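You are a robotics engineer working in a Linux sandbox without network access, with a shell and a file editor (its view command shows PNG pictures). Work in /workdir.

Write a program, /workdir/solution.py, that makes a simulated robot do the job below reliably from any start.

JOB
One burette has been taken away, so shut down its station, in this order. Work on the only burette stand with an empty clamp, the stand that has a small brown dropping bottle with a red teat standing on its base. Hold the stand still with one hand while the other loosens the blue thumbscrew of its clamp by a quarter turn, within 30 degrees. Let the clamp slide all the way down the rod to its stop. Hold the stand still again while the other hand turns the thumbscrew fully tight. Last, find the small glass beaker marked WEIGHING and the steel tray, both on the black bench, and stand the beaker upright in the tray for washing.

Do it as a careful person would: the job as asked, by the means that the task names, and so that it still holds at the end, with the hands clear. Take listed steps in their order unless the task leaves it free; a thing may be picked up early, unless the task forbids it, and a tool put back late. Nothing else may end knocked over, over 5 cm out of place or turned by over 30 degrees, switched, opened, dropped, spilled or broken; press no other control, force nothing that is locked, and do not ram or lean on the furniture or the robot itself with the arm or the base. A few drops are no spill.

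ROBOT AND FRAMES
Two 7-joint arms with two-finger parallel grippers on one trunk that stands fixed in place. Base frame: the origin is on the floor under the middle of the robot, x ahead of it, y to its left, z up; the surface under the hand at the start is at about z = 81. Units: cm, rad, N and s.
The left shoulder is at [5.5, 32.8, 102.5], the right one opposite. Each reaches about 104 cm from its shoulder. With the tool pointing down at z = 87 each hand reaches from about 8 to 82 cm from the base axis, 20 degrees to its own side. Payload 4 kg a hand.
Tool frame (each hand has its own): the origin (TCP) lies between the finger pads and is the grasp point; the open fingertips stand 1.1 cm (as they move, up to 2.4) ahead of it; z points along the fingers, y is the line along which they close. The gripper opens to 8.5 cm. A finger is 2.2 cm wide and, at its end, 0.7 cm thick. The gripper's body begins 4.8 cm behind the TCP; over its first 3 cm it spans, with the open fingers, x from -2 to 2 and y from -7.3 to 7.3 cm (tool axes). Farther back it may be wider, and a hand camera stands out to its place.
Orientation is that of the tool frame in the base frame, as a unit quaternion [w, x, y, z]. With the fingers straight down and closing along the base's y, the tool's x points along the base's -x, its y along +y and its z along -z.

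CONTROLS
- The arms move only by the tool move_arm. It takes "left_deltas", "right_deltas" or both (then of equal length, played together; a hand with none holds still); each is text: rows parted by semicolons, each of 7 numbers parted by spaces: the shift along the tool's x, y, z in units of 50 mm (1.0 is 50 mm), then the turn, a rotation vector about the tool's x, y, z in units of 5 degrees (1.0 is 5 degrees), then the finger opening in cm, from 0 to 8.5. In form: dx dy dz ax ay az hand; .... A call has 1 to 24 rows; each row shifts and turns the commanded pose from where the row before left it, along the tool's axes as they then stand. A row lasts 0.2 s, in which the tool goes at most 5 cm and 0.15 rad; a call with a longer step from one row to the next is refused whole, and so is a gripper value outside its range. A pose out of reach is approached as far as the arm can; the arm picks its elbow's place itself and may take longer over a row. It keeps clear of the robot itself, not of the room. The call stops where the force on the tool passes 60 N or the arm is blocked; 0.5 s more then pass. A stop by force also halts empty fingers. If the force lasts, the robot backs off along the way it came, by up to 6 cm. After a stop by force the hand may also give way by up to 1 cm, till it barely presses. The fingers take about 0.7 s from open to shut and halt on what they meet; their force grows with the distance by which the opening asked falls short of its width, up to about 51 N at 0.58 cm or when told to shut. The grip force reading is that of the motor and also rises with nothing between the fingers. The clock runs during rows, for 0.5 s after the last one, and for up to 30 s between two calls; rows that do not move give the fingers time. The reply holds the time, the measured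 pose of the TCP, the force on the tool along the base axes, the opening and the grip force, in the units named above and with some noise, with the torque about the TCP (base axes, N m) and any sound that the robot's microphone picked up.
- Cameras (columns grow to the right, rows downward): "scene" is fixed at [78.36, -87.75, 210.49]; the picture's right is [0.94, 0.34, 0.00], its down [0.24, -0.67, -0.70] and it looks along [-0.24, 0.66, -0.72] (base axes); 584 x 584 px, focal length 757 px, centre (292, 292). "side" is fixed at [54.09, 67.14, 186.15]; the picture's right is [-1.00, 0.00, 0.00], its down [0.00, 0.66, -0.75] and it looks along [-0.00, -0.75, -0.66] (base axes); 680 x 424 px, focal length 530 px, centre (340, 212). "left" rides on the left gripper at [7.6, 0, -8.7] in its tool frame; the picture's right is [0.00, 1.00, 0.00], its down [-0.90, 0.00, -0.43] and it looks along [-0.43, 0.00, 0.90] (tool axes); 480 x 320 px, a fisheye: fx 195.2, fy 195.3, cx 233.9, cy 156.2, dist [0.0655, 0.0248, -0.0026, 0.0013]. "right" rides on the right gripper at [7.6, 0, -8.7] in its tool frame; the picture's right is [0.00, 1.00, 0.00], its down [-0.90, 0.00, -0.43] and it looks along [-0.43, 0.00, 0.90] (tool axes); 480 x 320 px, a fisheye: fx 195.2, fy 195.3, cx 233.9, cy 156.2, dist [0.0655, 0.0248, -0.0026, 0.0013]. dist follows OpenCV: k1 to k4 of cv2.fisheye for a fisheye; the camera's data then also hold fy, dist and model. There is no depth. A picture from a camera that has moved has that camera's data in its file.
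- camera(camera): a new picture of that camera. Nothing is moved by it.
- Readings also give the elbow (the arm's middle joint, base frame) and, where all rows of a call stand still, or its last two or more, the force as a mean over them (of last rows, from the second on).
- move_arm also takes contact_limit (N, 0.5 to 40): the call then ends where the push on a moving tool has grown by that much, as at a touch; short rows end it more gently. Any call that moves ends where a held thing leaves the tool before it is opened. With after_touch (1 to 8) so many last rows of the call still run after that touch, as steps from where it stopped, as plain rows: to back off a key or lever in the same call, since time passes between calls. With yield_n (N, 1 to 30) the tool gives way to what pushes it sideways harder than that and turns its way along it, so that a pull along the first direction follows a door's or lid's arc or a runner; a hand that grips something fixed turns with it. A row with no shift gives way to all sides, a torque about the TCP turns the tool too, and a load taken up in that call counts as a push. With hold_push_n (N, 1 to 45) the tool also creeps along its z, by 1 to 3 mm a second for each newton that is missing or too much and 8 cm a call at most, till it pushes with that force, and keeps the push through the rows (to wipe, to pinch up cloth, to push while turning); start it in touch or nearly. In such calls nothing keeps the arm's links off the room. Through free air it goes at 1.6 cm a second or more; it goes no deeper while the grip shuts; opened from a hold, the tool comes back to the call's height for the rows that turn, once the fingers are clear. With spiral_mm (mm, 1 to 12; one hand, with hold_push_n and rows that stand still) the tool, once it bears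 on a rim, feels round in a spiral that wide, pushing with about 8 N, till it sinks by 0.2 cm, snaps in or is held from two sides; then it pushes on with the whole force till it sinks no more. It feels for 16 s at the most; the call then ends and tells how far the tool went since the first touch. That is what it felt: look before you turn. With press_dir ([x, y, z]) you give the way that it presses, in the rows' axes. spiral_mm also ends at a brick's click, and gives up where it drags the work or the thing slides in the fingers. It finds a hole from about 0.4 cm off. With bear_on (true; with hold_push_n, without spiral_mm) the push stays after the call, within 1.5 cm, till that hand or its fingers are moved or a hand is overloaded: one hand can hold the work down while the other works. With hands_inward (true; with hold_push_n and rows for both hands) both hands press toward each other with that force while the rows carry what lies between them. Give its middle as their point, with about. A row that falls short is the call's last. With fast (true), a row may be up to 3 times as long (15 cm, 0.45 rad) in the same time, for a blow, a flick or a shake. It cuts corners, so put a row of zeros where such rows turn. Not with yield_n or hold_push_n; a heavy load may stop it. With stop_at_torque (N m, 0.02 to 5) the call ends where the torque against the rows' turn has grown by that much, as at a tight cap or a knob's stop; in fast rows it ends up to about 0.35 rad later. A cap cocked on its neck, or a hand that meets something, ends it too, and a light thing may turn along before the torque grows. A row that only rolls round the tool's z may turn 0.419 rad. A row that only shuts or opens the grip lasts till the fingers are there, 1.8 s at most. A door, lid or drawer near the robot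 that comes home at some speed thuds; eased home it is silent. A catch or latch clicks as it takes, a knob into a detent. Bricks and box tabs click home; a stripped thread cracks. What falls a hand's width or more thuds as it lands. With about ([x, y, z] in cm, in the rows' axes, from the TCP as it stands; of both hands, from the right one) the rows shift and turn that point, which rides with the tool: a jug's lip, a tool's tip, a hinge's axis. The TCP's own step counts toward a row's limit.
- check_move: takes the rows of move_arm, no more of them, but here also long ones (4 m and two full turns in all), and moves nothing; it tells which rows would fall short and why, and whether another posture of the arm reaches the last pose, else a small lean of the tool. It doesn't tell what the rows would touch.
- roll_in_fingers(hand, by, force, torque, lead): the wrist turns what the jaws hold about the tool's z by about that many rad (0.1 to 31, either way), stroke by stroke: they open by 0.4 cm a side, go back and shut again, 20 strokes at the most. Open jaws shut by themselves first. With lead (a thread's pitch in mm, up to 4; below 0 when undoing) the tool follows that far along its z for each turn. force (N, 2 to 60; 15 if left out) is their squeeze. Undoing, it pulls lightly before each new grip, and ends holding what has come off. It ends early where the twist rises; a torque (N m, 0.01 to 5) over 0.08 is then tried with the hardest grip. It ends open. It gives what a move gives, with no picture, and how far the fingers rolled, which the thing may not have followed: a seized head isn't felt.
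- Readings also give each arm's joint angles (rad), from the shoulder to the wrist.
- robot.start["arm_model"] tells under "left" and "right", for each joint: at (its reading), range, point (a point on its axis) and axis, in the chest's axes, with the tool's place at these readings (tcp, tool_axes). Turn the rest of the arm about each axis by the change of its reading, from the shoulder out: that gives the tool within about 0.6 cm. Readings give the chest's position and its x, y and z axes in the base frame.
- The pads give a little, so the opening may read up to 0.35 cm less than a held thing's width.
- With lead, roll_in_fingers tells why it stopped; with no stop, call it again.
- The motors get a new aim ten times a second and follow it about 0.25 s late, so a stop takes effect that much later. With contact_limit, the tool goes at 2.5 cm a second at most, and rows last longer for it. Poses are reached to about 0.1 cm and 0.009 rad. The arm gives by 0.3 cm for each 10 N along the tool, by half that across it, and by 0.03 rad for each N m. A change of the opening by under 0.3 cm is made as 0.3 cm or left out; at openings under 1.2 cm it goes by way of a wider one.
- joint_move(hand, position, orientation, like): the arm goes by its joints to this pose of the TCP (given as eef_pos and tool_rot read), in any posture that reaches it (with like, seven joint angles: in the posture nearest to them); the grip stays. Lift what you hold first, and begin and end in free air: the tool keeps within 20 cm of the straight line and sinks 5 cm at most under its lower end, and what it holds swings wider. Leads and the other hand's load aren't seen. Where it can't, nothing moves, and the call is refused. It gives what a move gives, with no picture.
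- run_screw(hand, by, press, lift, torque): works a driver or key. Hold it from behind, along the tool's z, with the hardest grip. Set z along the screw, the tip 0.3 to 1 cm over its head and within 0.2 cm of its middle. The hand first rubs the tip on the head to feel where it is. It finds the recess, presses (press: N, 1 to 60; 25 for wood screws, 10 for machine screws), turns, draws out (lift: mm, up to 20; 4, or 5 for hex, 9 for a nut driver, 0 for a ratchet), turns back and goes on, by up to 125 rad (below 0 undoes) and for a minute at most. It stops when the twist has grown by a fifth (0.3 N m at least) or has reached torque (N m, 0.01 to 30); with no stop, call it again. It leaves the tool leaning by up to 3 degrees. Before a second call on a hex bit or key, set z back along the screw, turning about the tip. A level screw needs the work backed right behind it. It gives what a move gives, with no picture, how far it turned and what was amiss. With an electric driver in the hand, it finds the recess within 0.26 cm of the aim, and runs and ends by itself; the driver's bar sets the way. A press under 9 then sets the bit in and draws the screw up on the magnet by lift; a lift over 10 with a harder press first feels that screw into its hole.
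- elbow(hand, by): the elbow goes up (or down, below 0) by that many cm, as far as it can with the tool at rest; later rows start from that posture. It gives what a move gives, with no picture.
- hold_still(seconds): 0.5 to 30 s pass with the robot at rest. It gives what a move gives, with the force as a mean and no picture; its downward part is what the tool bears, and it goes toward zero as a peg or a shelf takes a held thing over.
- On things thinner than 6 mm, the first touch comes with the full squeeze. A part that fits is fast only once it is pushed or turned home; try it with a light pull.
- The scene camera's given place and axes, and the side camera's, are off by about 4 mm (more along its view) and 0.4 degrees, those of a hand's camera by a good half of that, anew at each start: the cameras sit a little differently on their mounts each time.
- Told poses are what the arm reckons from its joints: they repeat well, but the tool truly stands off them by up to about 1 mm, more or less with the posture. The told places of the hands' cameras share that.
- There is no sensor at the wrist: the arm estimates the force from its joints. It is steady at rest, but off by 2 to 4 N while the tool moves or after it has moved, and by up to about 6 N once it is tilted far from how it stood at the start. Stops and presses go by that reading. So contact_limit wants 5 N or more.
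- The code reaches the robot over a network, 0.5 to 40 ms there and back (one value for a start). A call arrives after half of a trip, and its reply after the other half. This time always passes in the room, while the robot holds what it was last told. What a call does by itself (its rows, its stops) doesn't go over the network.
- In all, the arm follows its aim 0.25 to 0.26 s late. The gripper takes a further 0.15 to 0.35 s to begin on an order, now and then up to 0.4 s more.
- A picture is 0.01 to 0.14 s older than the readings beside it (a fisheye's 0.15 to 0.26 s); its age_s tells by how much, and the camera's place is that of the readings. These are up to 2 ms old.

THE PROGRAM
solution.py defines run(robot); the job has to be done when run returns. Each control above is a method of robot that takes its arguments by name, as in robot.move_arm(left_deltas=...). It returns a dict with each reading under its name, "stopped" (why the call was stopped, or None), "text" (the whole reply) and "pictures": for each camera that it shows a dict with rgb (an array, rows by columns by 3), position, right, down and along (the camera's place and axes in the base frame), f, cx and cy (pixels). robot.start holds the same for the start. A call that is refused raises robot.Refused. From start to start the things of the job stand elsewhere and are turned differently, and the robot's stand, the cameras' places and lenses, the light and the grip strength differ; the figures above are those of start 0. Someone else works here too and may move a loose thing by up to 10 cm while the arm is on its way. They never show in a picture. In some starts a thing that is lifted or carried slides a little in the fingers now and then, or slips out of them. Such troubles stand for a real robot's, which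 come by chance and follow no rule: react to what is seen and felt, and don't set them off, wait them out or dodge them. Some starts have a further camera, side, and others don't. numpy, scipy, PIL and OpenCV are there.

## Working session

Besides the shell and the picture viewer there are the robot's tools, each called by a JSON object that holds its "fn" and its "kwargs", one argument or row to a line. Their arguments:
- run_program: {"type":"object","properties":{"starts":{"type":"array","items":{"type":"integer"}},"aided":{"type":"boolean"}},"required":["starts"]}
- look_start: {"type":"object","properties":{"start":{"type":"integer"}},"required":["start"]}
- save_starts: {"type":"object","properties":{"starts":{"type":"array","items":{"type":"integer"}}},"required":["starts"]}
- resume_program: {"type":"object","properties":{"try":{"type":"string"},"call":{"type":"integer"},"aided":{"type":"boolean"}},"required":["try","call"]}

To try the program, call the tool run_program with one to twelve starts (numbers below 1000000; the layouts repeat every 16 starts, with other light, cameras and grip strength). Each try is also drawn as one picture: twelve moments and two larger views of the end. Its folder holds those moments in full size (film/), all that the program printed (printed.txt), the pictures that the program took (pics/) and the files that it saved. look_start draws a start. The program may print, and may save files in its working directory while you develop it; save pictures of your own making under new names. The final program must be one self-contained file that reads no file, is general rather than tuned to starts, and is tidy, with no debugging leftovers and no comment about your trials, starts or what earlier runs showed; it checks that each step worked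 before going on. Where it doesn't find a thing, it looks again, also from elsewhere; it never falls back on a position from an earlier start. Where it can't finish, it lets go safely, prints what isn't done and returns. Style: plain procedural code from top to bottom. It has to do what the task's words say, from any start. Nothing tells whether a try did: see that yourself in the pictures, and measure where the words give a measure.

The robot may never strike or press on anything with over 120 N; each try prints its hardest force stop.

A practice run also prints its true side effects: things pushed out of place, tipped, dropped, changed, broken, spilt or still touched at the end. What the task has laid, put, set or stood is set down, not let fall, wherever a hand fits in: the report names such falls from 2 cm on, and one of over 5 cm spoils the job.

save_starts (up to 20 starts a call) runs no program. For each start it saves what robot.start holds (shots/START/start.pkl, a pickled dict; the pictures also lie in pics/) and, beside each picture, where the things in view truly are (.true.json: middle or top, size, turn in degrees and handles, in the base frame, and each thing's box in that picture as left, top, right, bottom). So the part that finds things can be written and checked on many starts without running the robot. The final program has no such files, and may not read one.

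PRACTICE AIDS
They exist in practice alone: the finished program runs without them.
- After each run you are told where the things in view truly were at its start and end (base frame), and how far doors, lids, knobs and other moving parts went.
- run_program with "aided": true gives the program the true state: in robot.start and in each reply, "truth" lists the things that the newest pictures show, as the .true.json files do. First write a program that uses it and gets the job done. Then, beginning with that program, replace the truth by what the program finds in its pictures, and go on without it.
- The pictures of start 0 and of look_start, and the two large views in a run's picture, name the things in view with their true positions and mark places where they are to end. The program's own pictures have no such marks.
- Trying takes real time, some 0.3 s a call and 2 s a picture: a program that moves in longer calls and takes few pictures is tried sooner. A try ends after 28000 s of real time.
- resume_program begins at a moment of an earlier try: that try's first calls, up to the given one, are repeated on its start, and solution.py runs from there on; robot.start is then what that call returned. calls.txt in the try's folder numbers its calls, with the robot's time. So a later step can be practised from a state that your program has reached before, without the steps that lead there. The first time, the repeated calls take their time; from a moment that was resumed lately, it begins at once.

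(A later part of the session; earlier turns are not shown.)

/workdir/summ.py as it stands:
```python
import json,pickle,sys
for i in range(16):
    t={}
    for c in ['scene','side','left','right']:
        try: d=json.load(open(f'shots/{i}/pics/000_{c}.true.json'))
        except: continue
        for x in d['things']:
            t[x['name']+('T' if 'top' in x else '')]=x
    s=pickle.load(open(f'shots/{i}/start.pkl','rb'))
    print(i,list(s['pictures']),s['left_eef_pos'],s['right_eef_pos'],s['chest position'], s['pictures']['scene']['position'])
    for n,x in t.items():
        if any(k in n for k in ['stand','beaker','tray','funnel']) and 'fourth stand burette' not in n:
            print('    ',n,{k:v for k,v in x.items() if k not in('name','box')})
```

View /workdir/v/m.png

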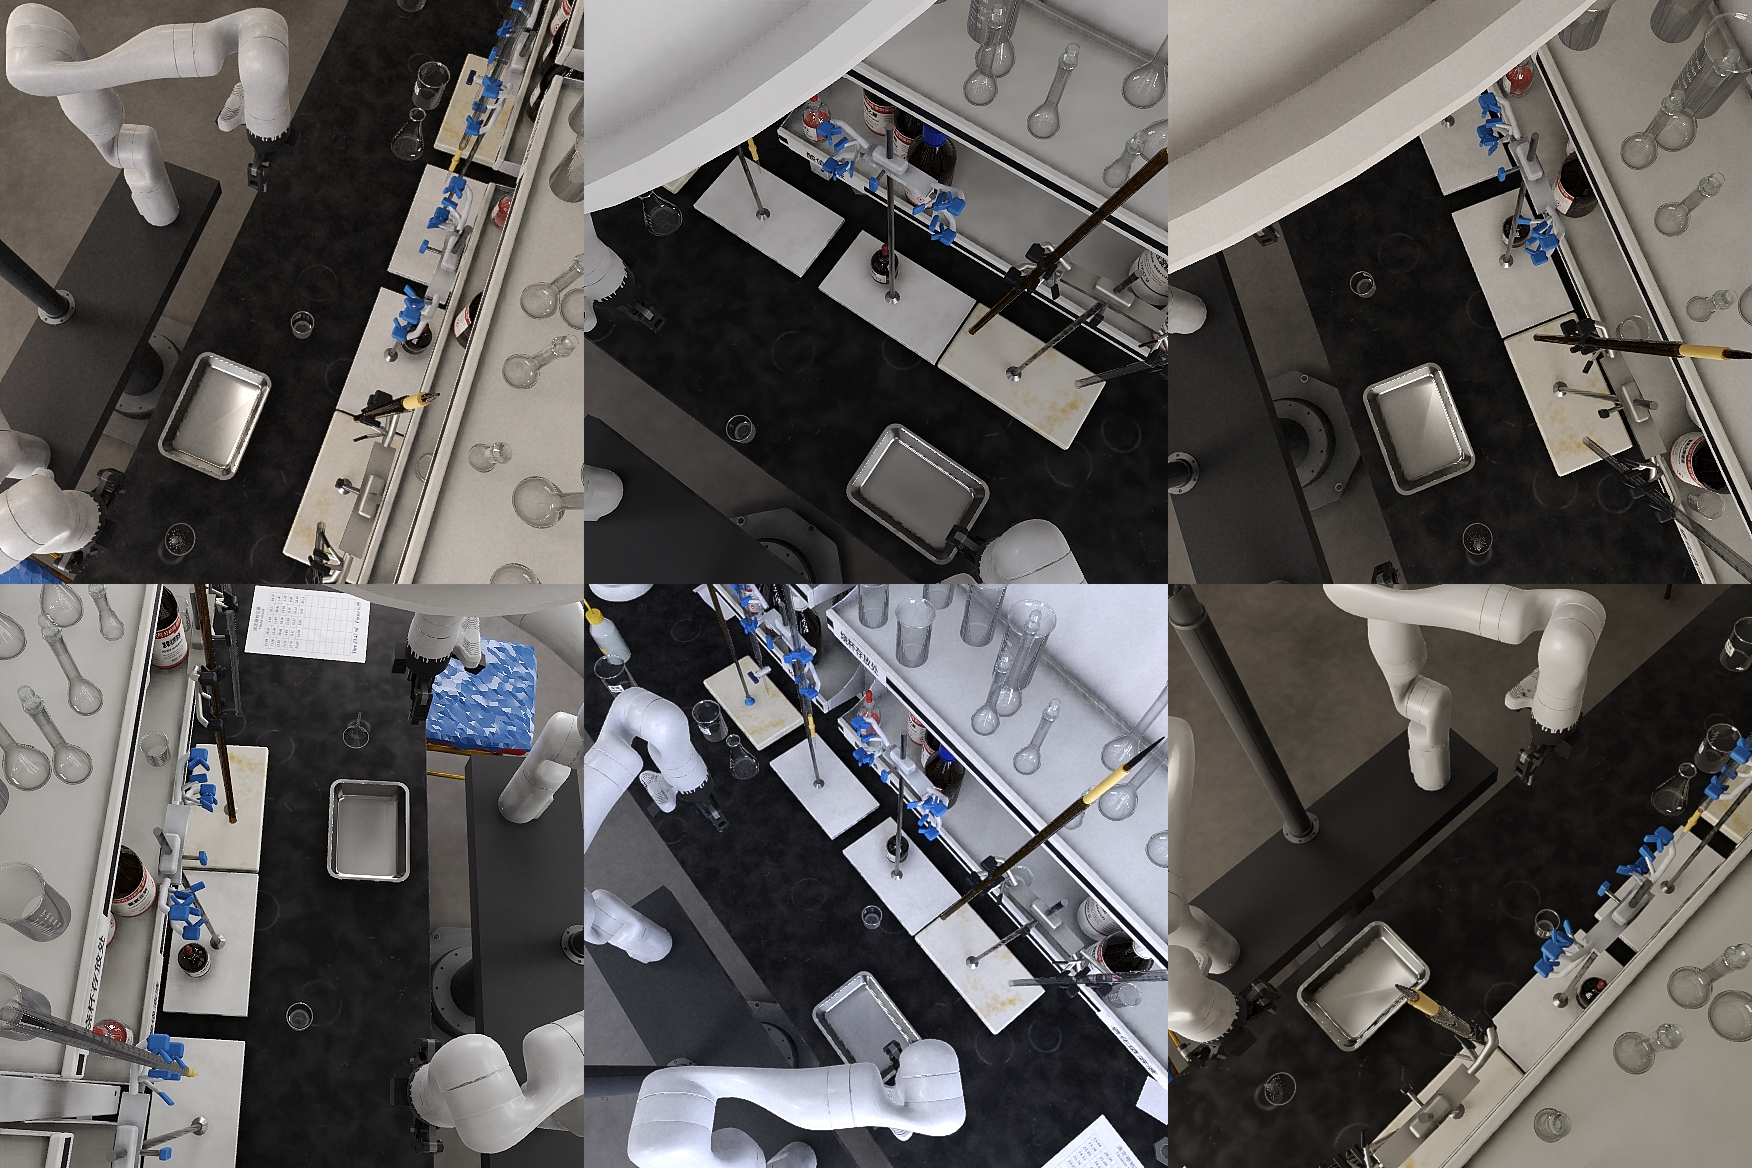

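```bash
cd /workdir
cat > lib.py <<'E'
import numpy as np, cv2, pickle, time
from scipy.spatial.transform import Rotation as Rot

def pose(r, hand):
    w, x, y, z = r[hand + '_tool_rot']
    return np.array(r[hand + '_eef_pos'], float), Rot.from_quat([x, y, z, w]).as_matrix()

def quat(R):
    x, y, z, w = Rot.from_matrix(R).as_quat()
    return [float(w), float(x), float(y), float(z)]

def frame(yaw, pitch, roll):
    """tool pointing +x, camera on top at 0,0,0; pitch down positive; roll about tool z (deg)"""
    base = np.array([[0, 0, 1.], [0, -1, 0], [1, 0, 0]])
    return Rot.from_euler('ZYX', [yaw, pitch, roll], degrees=True).as_matrix() @ base

def path_rows(poses, grip):
    rows = []
    for (p0, R0), (p1, R1) in zip(poses, poses[1:]):
        d = R0.T @ (p1 - p0) / 5
        a = np.degrees(Rot.from_matrix(R0.T @ R1).as_rotvec()) / 5
        rows.append(' '.join('%.5f' % v for v in [*d, *a, grip]))
    return rows

def line(p0, R0, p1, R1, step=4.0, turn=0.13):
    rv = Rot.from_matrix(R0.T @ R1).as_rotvec()
    n = max(1, int(np.ceil(max(np.linalg.norm(p1 - p0) / step, np.linalg.norm(rv) / turn))))
    return [(p0 + (p1 - p0) * k / n, R0 @ Rot.from_rotvec(rv * k / n).as_matrix()) for k in range(n + 1)]

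def brief(r, hand):
    p, R = pose(r, hand)
    return '%s t=%.1f p=%s z=%s x=%s F=%s M=%s w=%.2f g=%.1f q=%s el=%s st=%s' % (hand, r['time'], p, R[:, 2].round(3), R[:, 0].round(3), r[hand + '_contact_force'], r[hand + '_moment'], r[hand + '_grip_width'], r[hand + '_grasp_force'], np.round(r[hand + '_joint angles'], 2), r[hand + '_elbow'], r['stopped'])

def go(robot, r, hand, p, R, grip, step=4.0, turn=0.13, **kw):
    p0, R0 = pose(r, hand)
    rows = path_rows(line(p0, R0, np.array(p, float), R, step, turn), grip)
    for i in range(0, len(rows), 24):
        r = robot.move_arm(**{hand + '_deltas': '; '.join(rows[i:i + 24])}, **kw)
        if r['stopped']:
            break
    print(brief(r, hand))
    return r
E
cat > t1.py <<'E'
def run(robot):
    r = robot.start
    T = {t['name']: t for t in r['truth']}
    ts = np.array(T['third stand thumbscrew']['centre'])
    t0=time.time()
    r = go(robot, r, 'left', [40, 25, 125], frame(0, 90, 100), 8.5)
    print(r['text'], list(r['pictures']), time.time()-t0)
    r = go(robot, r, 'left', [42, 15, 125], frame(0, 45, 20), 8.5)
    r = go(robot, r, 'left', ts + [-25, 0, -5], frame(0, 0, 0), 8.5)
    c = robot.camera(camera='left'); print(c['text'])
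    r = go(robot, r, 'left', ts + [-12, 0, 0], frame(0, 0, 0), 8.5)
    c = robot.camera(camera='left')
    r = go(robot, r, 'left', ts + [-5, 0, 0], frame(0, 0, 0), 8.5)
    c = robot.camera(camera='left')
    c = robot.camera(camera='side')
    c = robot.camera(camera='scene')
    r = go(robot, r, 'left', ts + [-6, 3, 0], frame(-30, 0, 0), 8.5)
    c = robot.camera(camera='left')
    r = go(robot, r, 'left', ts + [-18, 0, -30], frame(0, 20, 0), 8.5)
    c = robot.camera(camera='left')
E
cat lib.py t1.py > solution.py; python3 -c "
from lib import *
print(frame(0,90,180).round(2)); print(frame(0,90,100).round(2))"
```

```text
[[-1. -0.  0.]
 [-0.  1.  0.]
 [-0. -0. -1.]]
[[-0.17 -0.98  0.  ]
 [-0.98  0.17 -0.  ]
 [ 0.   -0.   -1.  ]]
```

{"fn": "run_program", "kwargs": {
  "starts": [0],
  "aided": true
}}

```text
start 0: the program ran to its end; ended at 6 s after 14 calls; force stops 0; side effects: none; picture: runs/002_start0/film.png
truly, at the start (base frame, cm): burette stand middle [73.2, 5.6, 111.9], turned -90.0 degrees; third stand thumbscrew middle [68.0, 7.6, 134.4], turned to 0.0 degrees (shut 0.0, open 180.0); third stand burette clamp middle [71.5, 6.8, 134.4], slid to -0.0 (shut 0.0, open 43.0); weighing beaker middle [53.6, 3.7, 84.0], turned -66.0 degrees; steel tray top [42.0, -20.0, 81.3], turned -90.0 degrees; alkali burette pinch bead middle [69.0, 32.6, 120.5], slid to -0.0 (shut 0.0, open 0.2); small glass funnel middle [45.0, -45.0, 86.1], turned -90.0 degrees; steel tray middle [42.0, -20.0, 83.1], turned -90.0 degrees; acid burette stopcock middle [66.6, 51.2, 119.9], turned to 0.0 degrees (shut 0.0, open 90.0); fourth stand thumbscrew middle [68.0, -26.6, 134.1], turned to -0.0 degrees (shut 0.0, open 180.0); upturned acid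 burette clamp lever middle [68.9, -35.0, 134.4], turned to -0.5 degrees (shut 0.0, open 35.0); alkali burette clamp lever middle [68.9, 34.2, 136.7], turned to -0.5 degrees (shut 0.0, open 35.0); second stand thumbscrew middle [68.0, 41.3, 136.7], turned to 0.0 degrees (shut 0.0, open 180.0); amber alkali burette clamp lever middle [68.9, -18.7, 133.9], turned to -0.5 degrees (shut 0.0, open 35.0); fourth stand burette clamp middle [71.5, -26.7, 134.1], slid to 0.0 (shut 0.0, open 42.0); acid burette clamp lever middle [68.9, 48.8, 136.6], turned to -0.6 degrees (shut 0.0, open 35.0)
truly, at the end (base frame, cm): burette stand middle [73.2, 5.6, 111.9], turned -90.0 degrees; third stand thumbscrew middle [68.0, 7.6, 134.4], turned to 0.0 degrees (shut 0.0, open 180.0); third stand burette clamp middle [71.5, 6.8, 134.4], slid to -0.0 (shut 0.0, open 43.0); weighing beaker middle [53.6, 3.7, 84.0], turned -66.0 degrees; steel tray top [42.0, -20.0, 81.3], turned -90.0 degrees; alkali burette pinch bead middle [69.0, 32.6, 120.5], slid to -0.0 (shut 0.0, open 0.2); small glass funnel middle [45.0, -45.0, 86.1], turned -90.0 degrees; steel tray middle [42.0, -20.0, 83.1], turned -90.0 degrees; acid burette stopcock middle [66.6, 51.2, 119.9], turned to 0.0 degrees (shut 0.0, open 90.0); alkali burette clamp lever middle [68.9, 34.2, 136.7], turned to -0.5 degrees (shut 0.0, open 35.0); second stand thumbscrew middle [68.0, 41.3, 136.7], turned to 0.0 degrees (shut 0.0, open 180.0); third stand free clamp lever middle [69.0, 13.1, 134.4], turned to -12.0 degrees (shut 0.0, open 35.0); fourth stand thumbscrew middle [68.0, -26.6, 134.1], turned to -0.0 degrees (shut 0.0, open 180.0); upturned acid burette clamp lever middle [68.9, -35.0, 134.4], turned to -0.5 degrees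 (shut 0.0, open 35.0); second stand burette clamp middle [71.5, 41.4, 136.7], slid to 0.0 (shut 0.0, open 45.0); acid burette clamp lever middle [68.9, 48.8, 136.6], turned to -0.6 degrees (shut 0.0, open 35.0)
truly, parts that move: third stand thumbscrew turns from 0 (shut) to 180 (open) degrees: 0 at the start, 0 to 0 on the way, 0 at the end; third stand burette clamp slides from 0 (shut) to 430 (open) mm: -0 at the start, -0 to -0 on the way, -0 at the end; alkali burette pinch bead slides from 0 (shut) to 2 (open) mm: -0 at the start, -0 to -0 on the way, -0 at the end; acid burette stopcock turns from 0 (shut) to 90 (open) degrees: 0 at the start, 0 to 0 on the way, 0 at the end; fourth stand thumbscrew turns from 0 (shut) to 180 (open) degrees: -0 at the start, -0 to -0 on the way, -0 at the end; upturned acid burette clamp lever turns from 0 (shut) to 35 (open) degrees: -0.5 at the start, -0.5 to -0.5 on the way, -0.5 at the end; alkali burette clamp lever turns from 0 (shut) to 35 (open) degrees: -0.5 at the start, -0.5 to -0.5 on the way, -0.5 at the end; second stand thumbscrew turns from 0 (shut) to 180 (open) degrees: 0 at the start, 0 to 0 on the way, 0 at the end
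left t=1.9 p=[ 38.6   29.31 118.88] z=[ 0.008  0.003 -1.   ] x=[-0.766 -0.643 -0.008] F=[0.5, 0.1, 0.5] M=[0.03, -0.05, -0.1] w=8.51 g=0.0 q=[-2.09 -0.65 -1.07  1.34 -0.65  2.05 -3.06] el=[18.1, 9.9, 135.49] st=None
time: 1.9
left_eef_pos: [38.6, 29.31, 118.88]
left_tool_rot: [0.004, -0.342, 0.94, 0.0]
left_contact_force: [0.5, 0.1, 0.5]
left_moment: [0.03, -0.05, -0.1]
left_grip_width: 8.51
left_grasp_force: 0.0
left_joint angles: [-2.087, -0.654, -1.073, 1.339, -0.649, 2.049, -3.061]
left_elbow: [18.1, 9.9, 135.49]
left hand out of reach, approached as far as the arm can: row 6 (row 6: joint 6, 7 at its end (1 is at the shoulder); short by 0.8 cm and 0.07 rad)
right_eef_pos: [37.39, -33.49, 112.93]
right_tool_rot: [0.001, -0.001, 1.0, 0.0]
right_contact_force: [0.5, 2.0, 0.0]
right_moment: [-0.23, 0.08, -0.1]
right_grip_width: 8.51
right_grasp_force: 0.0
right_joint angles: [-1.915, -0.384, -1.332, 1.567, -0.375, 1.662, -2.576]
right_elbow: [10.6, -17.3, 141.31]
left joints allow a turn about the tool's z of: [6.283, 0.0]
chest position: [0.01, -0.0, 102.48]
chest axes: [[1.0, 0.0, 0.0], [0.0, 1.0, 0.0], [0.0, 0.0, 1.0]] [] 1.9507827758789062
left t=2.6 p=[ 38.59  29.31 118.85] z=[ 0.003  0.003 -1.   ] x=[-0.766 -0.643 -0.004] F=[0.5, -0.4, 0.7] M=[0.1, -0.05, -0.09] w=8.51 g=0.0 q=[-2.09 -0.65 -1.07  1.34 -0.65  2.05 -3.06] el=[18.1, 9.9, 135.49] st=None
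left t=3.4 p=[ 38.59  29.32 118.84] z=[ 0.008 -0.004 -1.   ] x=[-0.766 -0.643 -0.004] F=[0.2, 0.2, -0.5] M=[-0.02, -0.13, -0.09] w=8.51 g=0.0 q=[-2.09 -0.65 -1.07  1.34 -0.65  2.05 -3.06] el=[18.11, 10.09, 135.61] st=None
taken
left t=4.1 p=[ 38.58  29.33 118.75] z=[ 0.011 -0.013 -1.   ] x=[-0.76  -0.649 -0.   ] F=[-0.1, -1.1, -0.4] M=[0.2, -0.17, -0.03] w=8.51 g=0.1 q=[-2.09 -0.65 -1.07  1.35 -0.66  2.05 -3.06] el=[18.09, 10.09, 135.69] st=None
left t=4.8 p=[ 38.66  29.32 118.75] z=[ 0.023 -0.017 -1.   ] x=[-0.76  -0.649 -0.007] F=[0.7, -1.1, 0.5] M=[0.2, -0.06, 0.0] w=8.51 g=0.2 q=[-2.09 -0.65 -1.06  1.36 -0.67  2.04 -3.06] el=[17.89, 10.08, 135.7] st=None
left t=5.6 p=[ 38.66  29.33 118.75] z=[ 0.022 -0.018 -1.   ] x=[-0.753 -0.658 -0.005] F=[-0.7, -0.9, 0.4] M=[0.16, -0.27, -0.03] w=8.51 g=0.1 q=[-2.09 -0.65 -1.06  1.36 -0.67  2.04 -3.07] el=[18.0, 10.11, 135.68] st=None
left t=6.3 p=[ 38.7   29.22 118.55] z=[ 0.025 -0.027 -0.999] x=[-0.748 -0.664 -0.001] F=[0.0, -2.0, -1.1] M=[0.27, -0.16, 0.01] w=8.51 g=0.0 q=[-2.09 -0.66 -1.05  1.37 -0.68  2.05 -3.06] el=[18.4, 9.8, 135.31] st=None
```

```bash
cd /workdir; cat > t1.py <<'E'
def run(robot):
    r = robot.start
    T = {t['name']: t for t in r['truth']}
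    ts = np.array(T['third stand thumbscrew']['centre'])
    r = go(robot, r, 'left', [40, 30, 115], frame(0, 90, 270), 8.5)
    r = go(robot, r, 'left', [44, 20, 120], frame(0, 45, 340), 8.5)
    r = go(robot, r, 'left', ts + [-22, 0, -5], frame(0, 0, 0), 8.5)
    c = robot.camera(camera='left')
    r = go(robot, r, 'left', ts + [-12, 0, 0], frame(0, 0, 0), 8.5)
    c = robot.camera(camera='left')
    r = go(robot, r, 'left', ts + [-5, 0, 0], frame(0, 0, 0), 8.5)
    c = robot.camera(camera='left')
    c = robot.camera(camera='side')
    c = robot.camera(camera='scene')
    r = go(robot, r, 'left', ts + [-6, 3, 0], frame(-30, 0, 0), 8.5)
    c = robot.camera(camera='left')
    r = go(robot, r, 'left', ts + [-12, 0, -35], frame(0, 20, 0), 8.5)
    c = robot.camera(camera='left')
    c = robot.camera(camera='side')
    print(r['text'])
E
cat lib.py t1.py > solution.py
```

```text
(no output)
```

{"fn": "run_program", "kwargs": {
  "starts": [0],
  "aided": true
}}

```text
start 0: the program ran to its end; ended at 15 s after 15 calls; force stops 0; side effects: none; picture: runs/003_start0/film.png
truly, at the start (base frame, cm): burette stand middle [73.2, 5.6, 111.9], turned -90.0 degrees; third stand thumbscrew middle [68.0, 7.6, 134.4], turned to 0.0 degrees (shut 0.0, open 180.0); third stand burette clamp middle [71.5, 6.8, 134.4], slid to -0.0 (shut 0.0, open 43.0); weighing beaker middle [53.6, 3.7, 84.0], turned -66.0 degrees; steel tray top [42.0, -20.0, 81.3], turned -90.0 degrees; alkali burette pinch bead middle [69.0, 32.6, 120.5], slid to -0.0 (shut 0.0, open 0.2); small glass funnel middle [45.0, -45.0, 86.1], turned -90.0 degrees; steel tray middle [42.0, -20.0, 83.1], turned -90.0 degrees; acid burette stopcock middle [66.6, 51.2, 119.9],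 turned to 0.0 degrees (shut 0.0, open 90.0); fourth stand thumbscrew middle [68.0, -26.6, 134.1], turned to -0.0 degrees (shut 0.0, open 180.0); upturned acid burette clamp lever middle [68.9, -35.0, 134.4], turned to -0.5 degrees (shut 0.0, open 35.0); alkali burette clamp lever middle [68.9, 34.2, 136.7], turned to -0.5 degrees (shut 0.0, open 35.0); second stand thumbscrew middle [68.0, 41.3, 136.7], turned to 0.0 degrees (shut 0.0, open 180.0); amber alkali burette clamp lever middle [68.9, -18.7, 133.9], turned to -0.5 degrees (shut 0.0, open 35.0); fourth stand burette clamp middle [71.5, -26.7, 134.1], slid to 0.0 (shut 0.0, open 42.0); acid burette clamp lever middle [68.9, 48.8, 136.6], turned to -0.6 degrees (shut 0.0, open 35.0)
truly, at the end (base frame, cm): burette stand middle [73.2, 5.6, 111.9], turned -90.0 degrees; third stand thumbscrew middle [68.0, 7.6, 134.4], turned to 0.0 degrees (shut 0.0, open 180.0); third stand burette clamp middle [71.5, 6.8, 134.4], slid to -0.0 (shut 0.0, open 43.0); weighing beaker middle [53.6, 3.7, 84.0], turned -66.0 degrees; steel tray top [42.0, -20.0, 81.3], turned -90.0 degrees; dropper middle [75.8, 10.6, 90.8], turned -120.0 degrees; dropping bottle middle [75.8, 10.6, 88.0], turned -120.0 degrees; small glass funnel middle [45.0, -45.0, 86.1], turned -90.0 degrees; reagent bottle middle [82.1, 6.3, 123.1], turned -130.0 degrees; steel tray middle [42.0, -20.0, 83.1], turned -90.0 degrees; alkali burette pinch bead middle [69.0, 32.6, 120.5], slid to -0.0 (shut 0.0, open 0.2); dropping bottle middle [81.0, 28.6, 118.0], turned -128.0 degrees; third stand free clamp lever middle [69.0, 13.1, 134.4], turned to -12.0 degrees (shut 0.0, open 35.0); fourth stand thumbscrew middle [68.0, -26.6, 134.1], turned to -0.0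 degrees (shut 0.0, open 180.0); upturned acid burette clamp lever middle [68.9, -35.0, 134.4], turned to -0.5 degrees (shut 0.0, open 35.0); reagent bottle middle [87.5, 12.5, 122.8], turned -139.0 degrees
truly, parts that move: third stand thumbscrew turns from 0 (shut) to 180 (open) degrees: 0 at the start, 0 to 0 on the way, 0 at the end; third stand burette clamp slides from 0 (shut) to 430 (open) mm: -0 at the start, -0 to -0 on the way, -0 at the end; alkali burette pinch bead slides from 0 (shut) to 2 (open) mm: -0 at the start, -0 to -0 on the way, -0 at the end; acid burette stopcock turns from 0 (shut) to 90 (open) degrees: 0 at the start, 0 to 0 on the way, 0 at the end; fourth stand thumbscrew turns from 0 (shut) to 180 (open) degrees: -0 at the start, -0 to -0 on the way, -0 at the end; upturned acid burette clamp lever turns from 0 (shut) to 35 (open) degrees: -0.5 at the start, -0.5 to -0.5 on the way, -0.5 at the end; alkali burette clamp lever turns from 0 (shut) to 35 (open) degrees: -0.5 at the start, -0.5 to -0.5 on the way, -0.5 at the end; second stand thumbscrew turns from 0 (shut) to 180 (open) degrees: 0 at the start, 0 to 0 on the way, 0 at the end
left t=3.1 p=[ 39.99  30.02 115.03] z=[-0.001  0.001 -1.   ] x=[-0.003  1.     0.001] F=[0.1, -0.9, -1.7] M=[0.03, -0.14, -0.01] w=8.51 g=0.0 q=[-2.13 -0.18 -1.95  1.43 -0.16  1.65 -1.41] el=[9.0, 25.5, 143.79] st=None
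left t=5.8 p=[ 43.93  19.96 120.04] z=[ 0.707 -0.001 -0.707] x=[0.666 0.337 0.666] F=[0.0, -2.5, 0.9] M=[0.2, -0.07, 0.26] w=8.51 g=0.0 q=[-1.6   0.31 -2.51  1.85  0.87  1.12 -1.45] el=[3.91, 45.59, 142.62] st=None
left t=7.9 p=[ 46.06   7.61 129.5 ] z=[ 1.     0.004 -0.   ] x=[-0.     0.001  1.   ] F=[-1.9, -3.4, 1.8] M=[0.01, 0.17, 0.54] w=8.51 g=0.1 q=[-1.43 -0.   -2.57  2.07  1.78  1.2  -2.11] el=[4.2, 32.82, 144.61] st=None
left t=9.0 p=[ 55.97   7.62 134.34] z=[1.    0.003 0.   ] x=[-0.  0.  1.] F=[-2.1, -3.7, 1.3] M=[0.08, 0.11, 0.6] w=8.51 g=0.0 q=[-1.56 -0.09 -2.36  1.83  1.82  0.84 -2.02] el=[4.3, 28.91, 144.4] st=None
left t=10.1 p=[ 63.04   7.58 134.35] z=[ 1.    -0.008 -0.   ] x=[0. 0. 1.] F=[-1.8, -4.3, 2.0] M=[0.07, 0.12, 0.66] w=8.51 g=0.0 q=[-1.78 -0.22 -2.34  1.71  1.87  0.59 -2.11] el=[6.4, 23.41, 143.5] st=None
left t=12.2 p=[ 62.29   9.47 134.38] z=[ 0.945 -0.327 -0.   ] x=[-0.  0.  1.] F=[-0.2, -3.7, 2.9] M=[0.22, 0.25, 0.6] w=8.51 g=0.0 q=[-2.05 -0.04 -2.41  1.87  3.05  0.33 -3.07] el=[5.4, 30.59, 144.5] st=None
left t=14.7 p=[56.07  7.66 99.3 ] z=[ 0.941  0.003 -0.337] x=[ 0.337 -0.002  0.941] F=[-0.7, -2.8, 1.3] M=[0.15, -0.04, 0.4] w=8.51 g=0.0 q=[-1.86 -0.6  -2.51  2.22  2.28  0.69 -3.06] el=[11.29, 9.4, 137.01] st=None
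time: 14.7
left_eef_pos: [56.07, 7.66, 99.3]
left_tool_rot: [-0.002, 0.818, 0.0, 0.576]
left_contact_force: [-0.7, -2.8, 1.3]
left_moment: [0.15, -0.04, 0.4]
left_grip_width: 8.51
left_grasp_force: 0.0
left_joint angles: [-1.862, -0.6, -2.506, 2.215, 2.285, 0.693, -3.061]
left_elbow: [11.29, 9.4, 137.01]
right_eef_pos: [37.39, -33.49, 112.93]
right_tool_rot: [0.001, -0.001, 1.0, 0.0]
right_contact_force: [-0.3, 0.9, -0.9]
right_moment: [0.01, -0.08, -0.03]
right_grip_width: 8.51
right_grasp_force: 0.0
right_joint angles: [-1.915, -0.384, -1.332, 1.569, -0.375, 1.662, -2.574]
right_elbow: [10.58, -17.19, 141.2]
left joints allow a turn about the tool's z of: [1.92, -0.175]
chest position: [0.01, -0.0, 102.48]
chest axes: [[1.0, 0.0, 0.0], [0.0, 1.0, 0.0], [0.0, 0.0, 1.0]]
```

```bash
cd /workdir; ls runs/003_start0 runs/003_start0/pics; cat runs/003_start0/calls.txt | cut -c1-150; cat > mont.py <<'E'
import sys,cv2,numpy as np
# usage: mont.py out scale cols files...
out,sc,cols=sys.argv[1],float(sys.argv[2]),int(sys.argv[3])
ims=[]
for f in sys.argv[4:]:
    crop=None
    if ':' in f:
        f,c=f.split(':'); crop=[int(v) for v in c.split(',')]
    im=cv2.imread(f)
    if crop: im=im[crop[1]:crop[3],crop[0]:crop[2]]
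    ims.append(cv2.resize(im,None,fx=sc,fy=sc,interpolation=cv2.INTER_CUBIC if sc>1 else cv2.INTER_AREA))
h=max(i.shape[0] for i in ims); w=max(i.shape[1] for i in ims)
rows=(len(ims)+cols-1)//cols
M=np.zeros((rows*h,cols*w,3),np.uint8)
for k,i in enumerate(ims): M[k//cols*h:k//cols*h+i.shape[0],k%cols*w:k%cols*w+i.shape[1]]=i
cv2.imwrite(out,M)
E
python3 mont.py v/m.png 1.7 2 $(ls runs/003_start0/pics/*left.png | tail -4)
```

```text
runs/003_start0:
calls.txt
film
film.png
pics
printed.txt
solution.py

runs/003_start0/pics:
000_left.json
000_left.png
000_right.json
000_right.png
000_scene.json
000_scene.png
000_side.json
000_side.png
005_left.json
005_left.png
007_left.json
007_left.png
009_left.json
009_left.png
010_side.json
010_side.png
011_scene.json
011_scene.png
013_left.json
013_left.png
015_left.json
015_left.png
016_side.json
016_side.png
1 3.1 s move_arm
2 5.8 s move_arm
3 7.9 s move_arm
4 7.9 s camera
5 9.0 s move_arm
6 9.0 s camera
7 10.1 s move_arm
8 10.1 s camera
9 10.1 s camera
10 10.1 s camera
11 12.2 s move_arm
12 12.2 s camera
13 14.7 s move_arm
14 14.7 s camera
15 14.7 s camera
```

View /workdir/v/m.png

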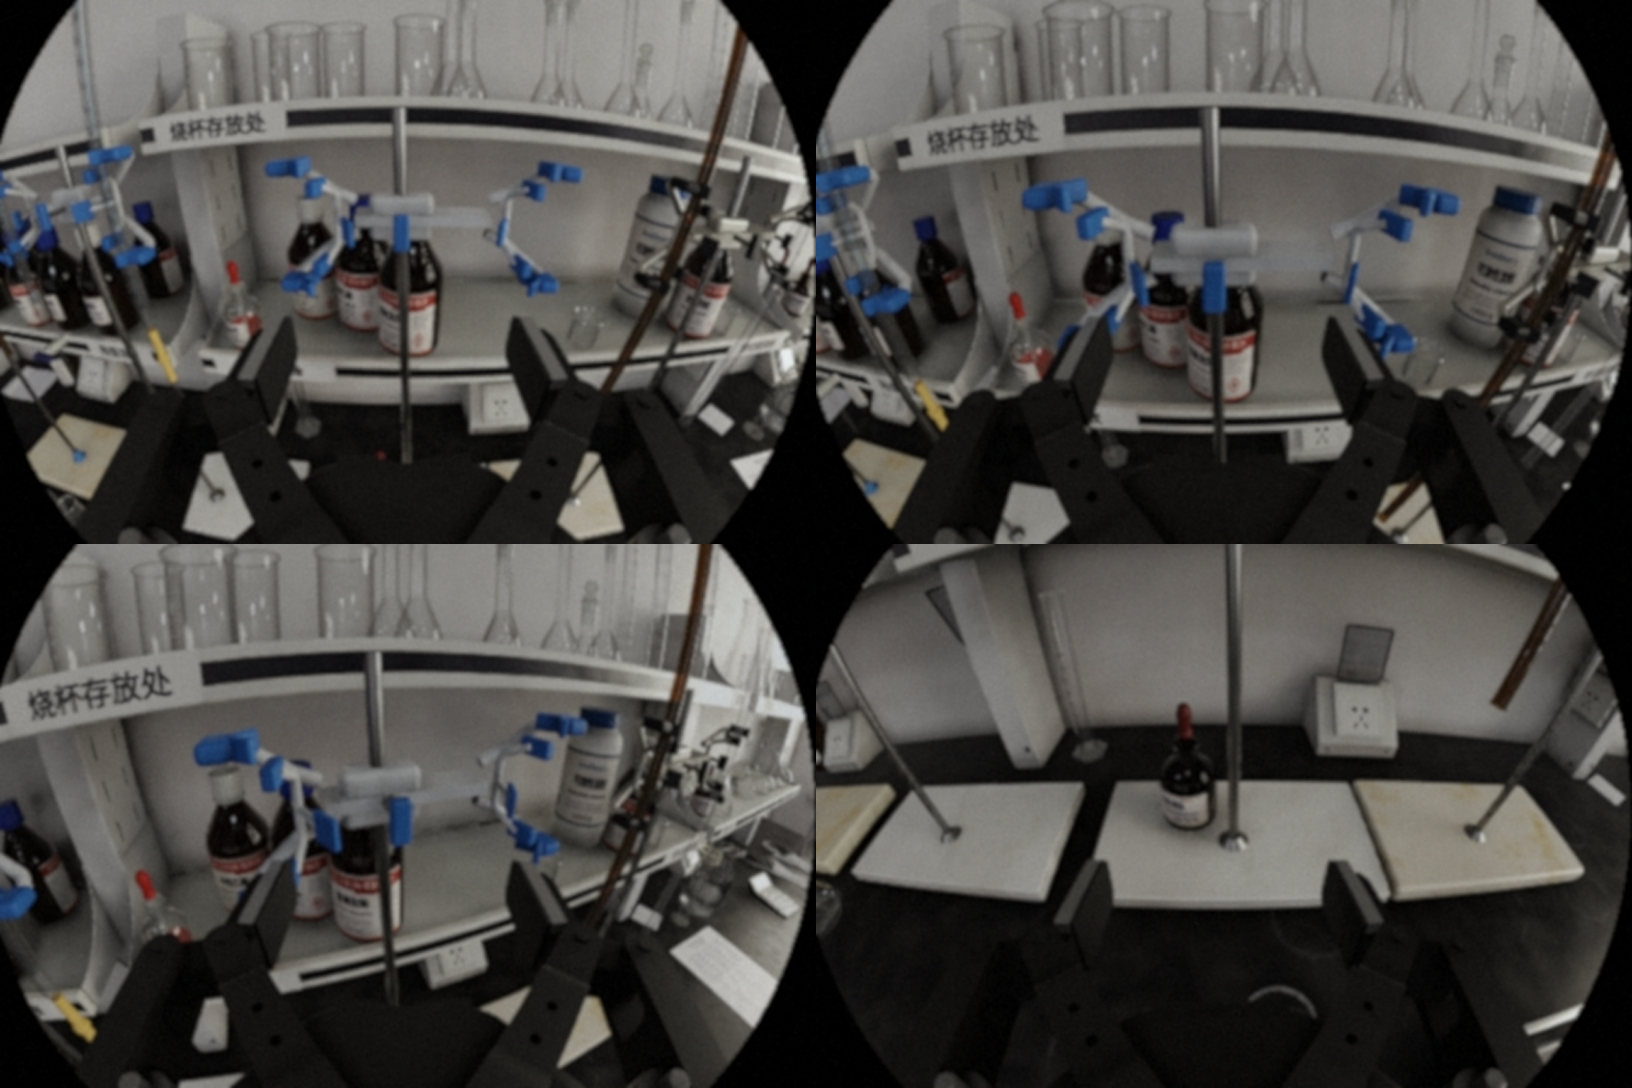

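```bash
cd /workdir; python3 mont.py v/m.png 2.2 2 runs/003_start0/pics/010_side.png:180,90,540,330 runs/003_start0/pics/016_side.png:200,184,560,424 runs/003_start0/pics/011_scene.png:150,80,510,320
cat > kin.py <<'E'
import numpy as np, pickle
from scipy.spatial.transform import Rotation as Rot
def axrot(a, t):
    K = np.array([[0, -a[2], a[1]], [a[2], 0, -a[0]], [-a[1], a[0], 0]])
    return np.eye(3) + np.sin(t) * K + (1 - np.cos(t)) * K @ K
class Arm:
    def __init__(s, start, hand):
        m = start['arm_model'][hand]
        s.c = np.array(start['chest position'])
        s.at = np.array(m['at']); s.rng = np.array(m['range'])
        s.pt = np.array(m['point']) + s.c
        s.ax = np.array(m['axis']); s.ax /= np.linalg.norm(s.ax, axis=1)[:, None]
        s.tcp = np.array(m['tcp']) + s.c; s.R = np.array(m['tool_axes']).T
    def fk(s, q):
        R = np.eye(3); t = np.zeros(3); P = []; A = []
        for i in range(7):
            P.append(R @ s.pt[i] + t); A.append(R @ s.ax[i])
            Ri = axrot(s.ax[i], q[i] - s.at[i])
            t = t + R @ (s.pt[i] - Ri @ s.pt[i]); R = R @ Ri
        return R @ s.tcp + t, R @ s.R, np.array(P), np.array(A)
    def ik(s, p, R, q0, it=100):
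        q = np.array(q0, float)
        for _ in range(it):
            pc, Rc, P, A = s.fk(q)
            e = np.r_[(p - pc) / 30, Rot.from_matrix(R @ Rc.T).as_rotvec()]
            if np.linalg.norm(e) < 1e-3: return q
            J = np.vstack([np.cross(A, pc - P).T / 30, A.T])
            dq = J.T @ np.linalg.solve(J @ J.T + 1e-3 * np.eye(6), e)
            q = np.clip(q + dq * min(1, .4 / np.abs(dq).max()), s.rng[:, 0], s.rng[:, 1])
        return None
E
python3 -c "
from kin import *
s=pickle.load(open('shots/0/start.pkl','rb'))
a=Arm(s,'left')
p,R,P,A=a.fk([-1.862, -0.6, -2.506, 2.215, 2.285, 0.693, -3.061]); print(p,R.round(2),P.round(1))
for h in ['left','right']:
    a=Arm(s,h); p,R,P,A=a.fk(np.zeros(7)); print(p,R.round(2),P.round(1),A.round(2))
"
```

```text
[56.05191345  7.657074   99.3364708 ] [[ 0.34  0.    0.94]
 [-0.   -1.    0.  ]
 [ 0.94 -0.   -0.34]] [[  6.   33.   89.6]
 [  5.5  32.8 102.5]
 [  8.3  21.3 119.8]
 [ 11.3   9.5 137. ]
 [ 21.5   8.  118.9]
 [ 26.9   7.5 109.8]
 [ 42.7   7.6 104.1]]
[  6.01590025  32.85125626 206.93731371] [[-1.  0. -0.]
 [-0. -1.  0.]
 [-0.  0.  1.]] [[  6.   33.   89.6]
 [  6.   33.5 102.5]
 [  6.   34.2 123.5]
 [  6.   33.5 144.6]
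 [  6.   32.9 165.4]
 [  6.   32.9 176. ]
 [  6.   32.9 192.7]] [[ 0.  0. -1.]
 [-0.  1.  0.]
 [-0. -0.  1.]
 [ 0.  1. -0.]
 [ 0.  0.  1.]
 [ 0.  1. -0.]
 [-0.  0.  1.]]
[  6.01540123 -32.8572366  206.93803556] [[-1.  0.  0.]
 [-0. -1. -0.]
 [ 0. -0.  1.]] [[  6.  -33.   89.6]
 [  6.  -33.5 102.5]
 [  6.  -34.2 123.5]
 [  6.  -33.5 144.6]
 [  6.  -32.9 165.4]
 [  6.  -32.9 176. ]
 [  6.  -32.9 192.7]] [[ 0.  0.  1.]
 [-0.  1.  0.]
 [-0. -0. -1.]
 [ 0.  1. -0.]
 [ 0. -0. -1.]
 [ 0.  1. -0.]
 [-0.  0. -1.]]
```

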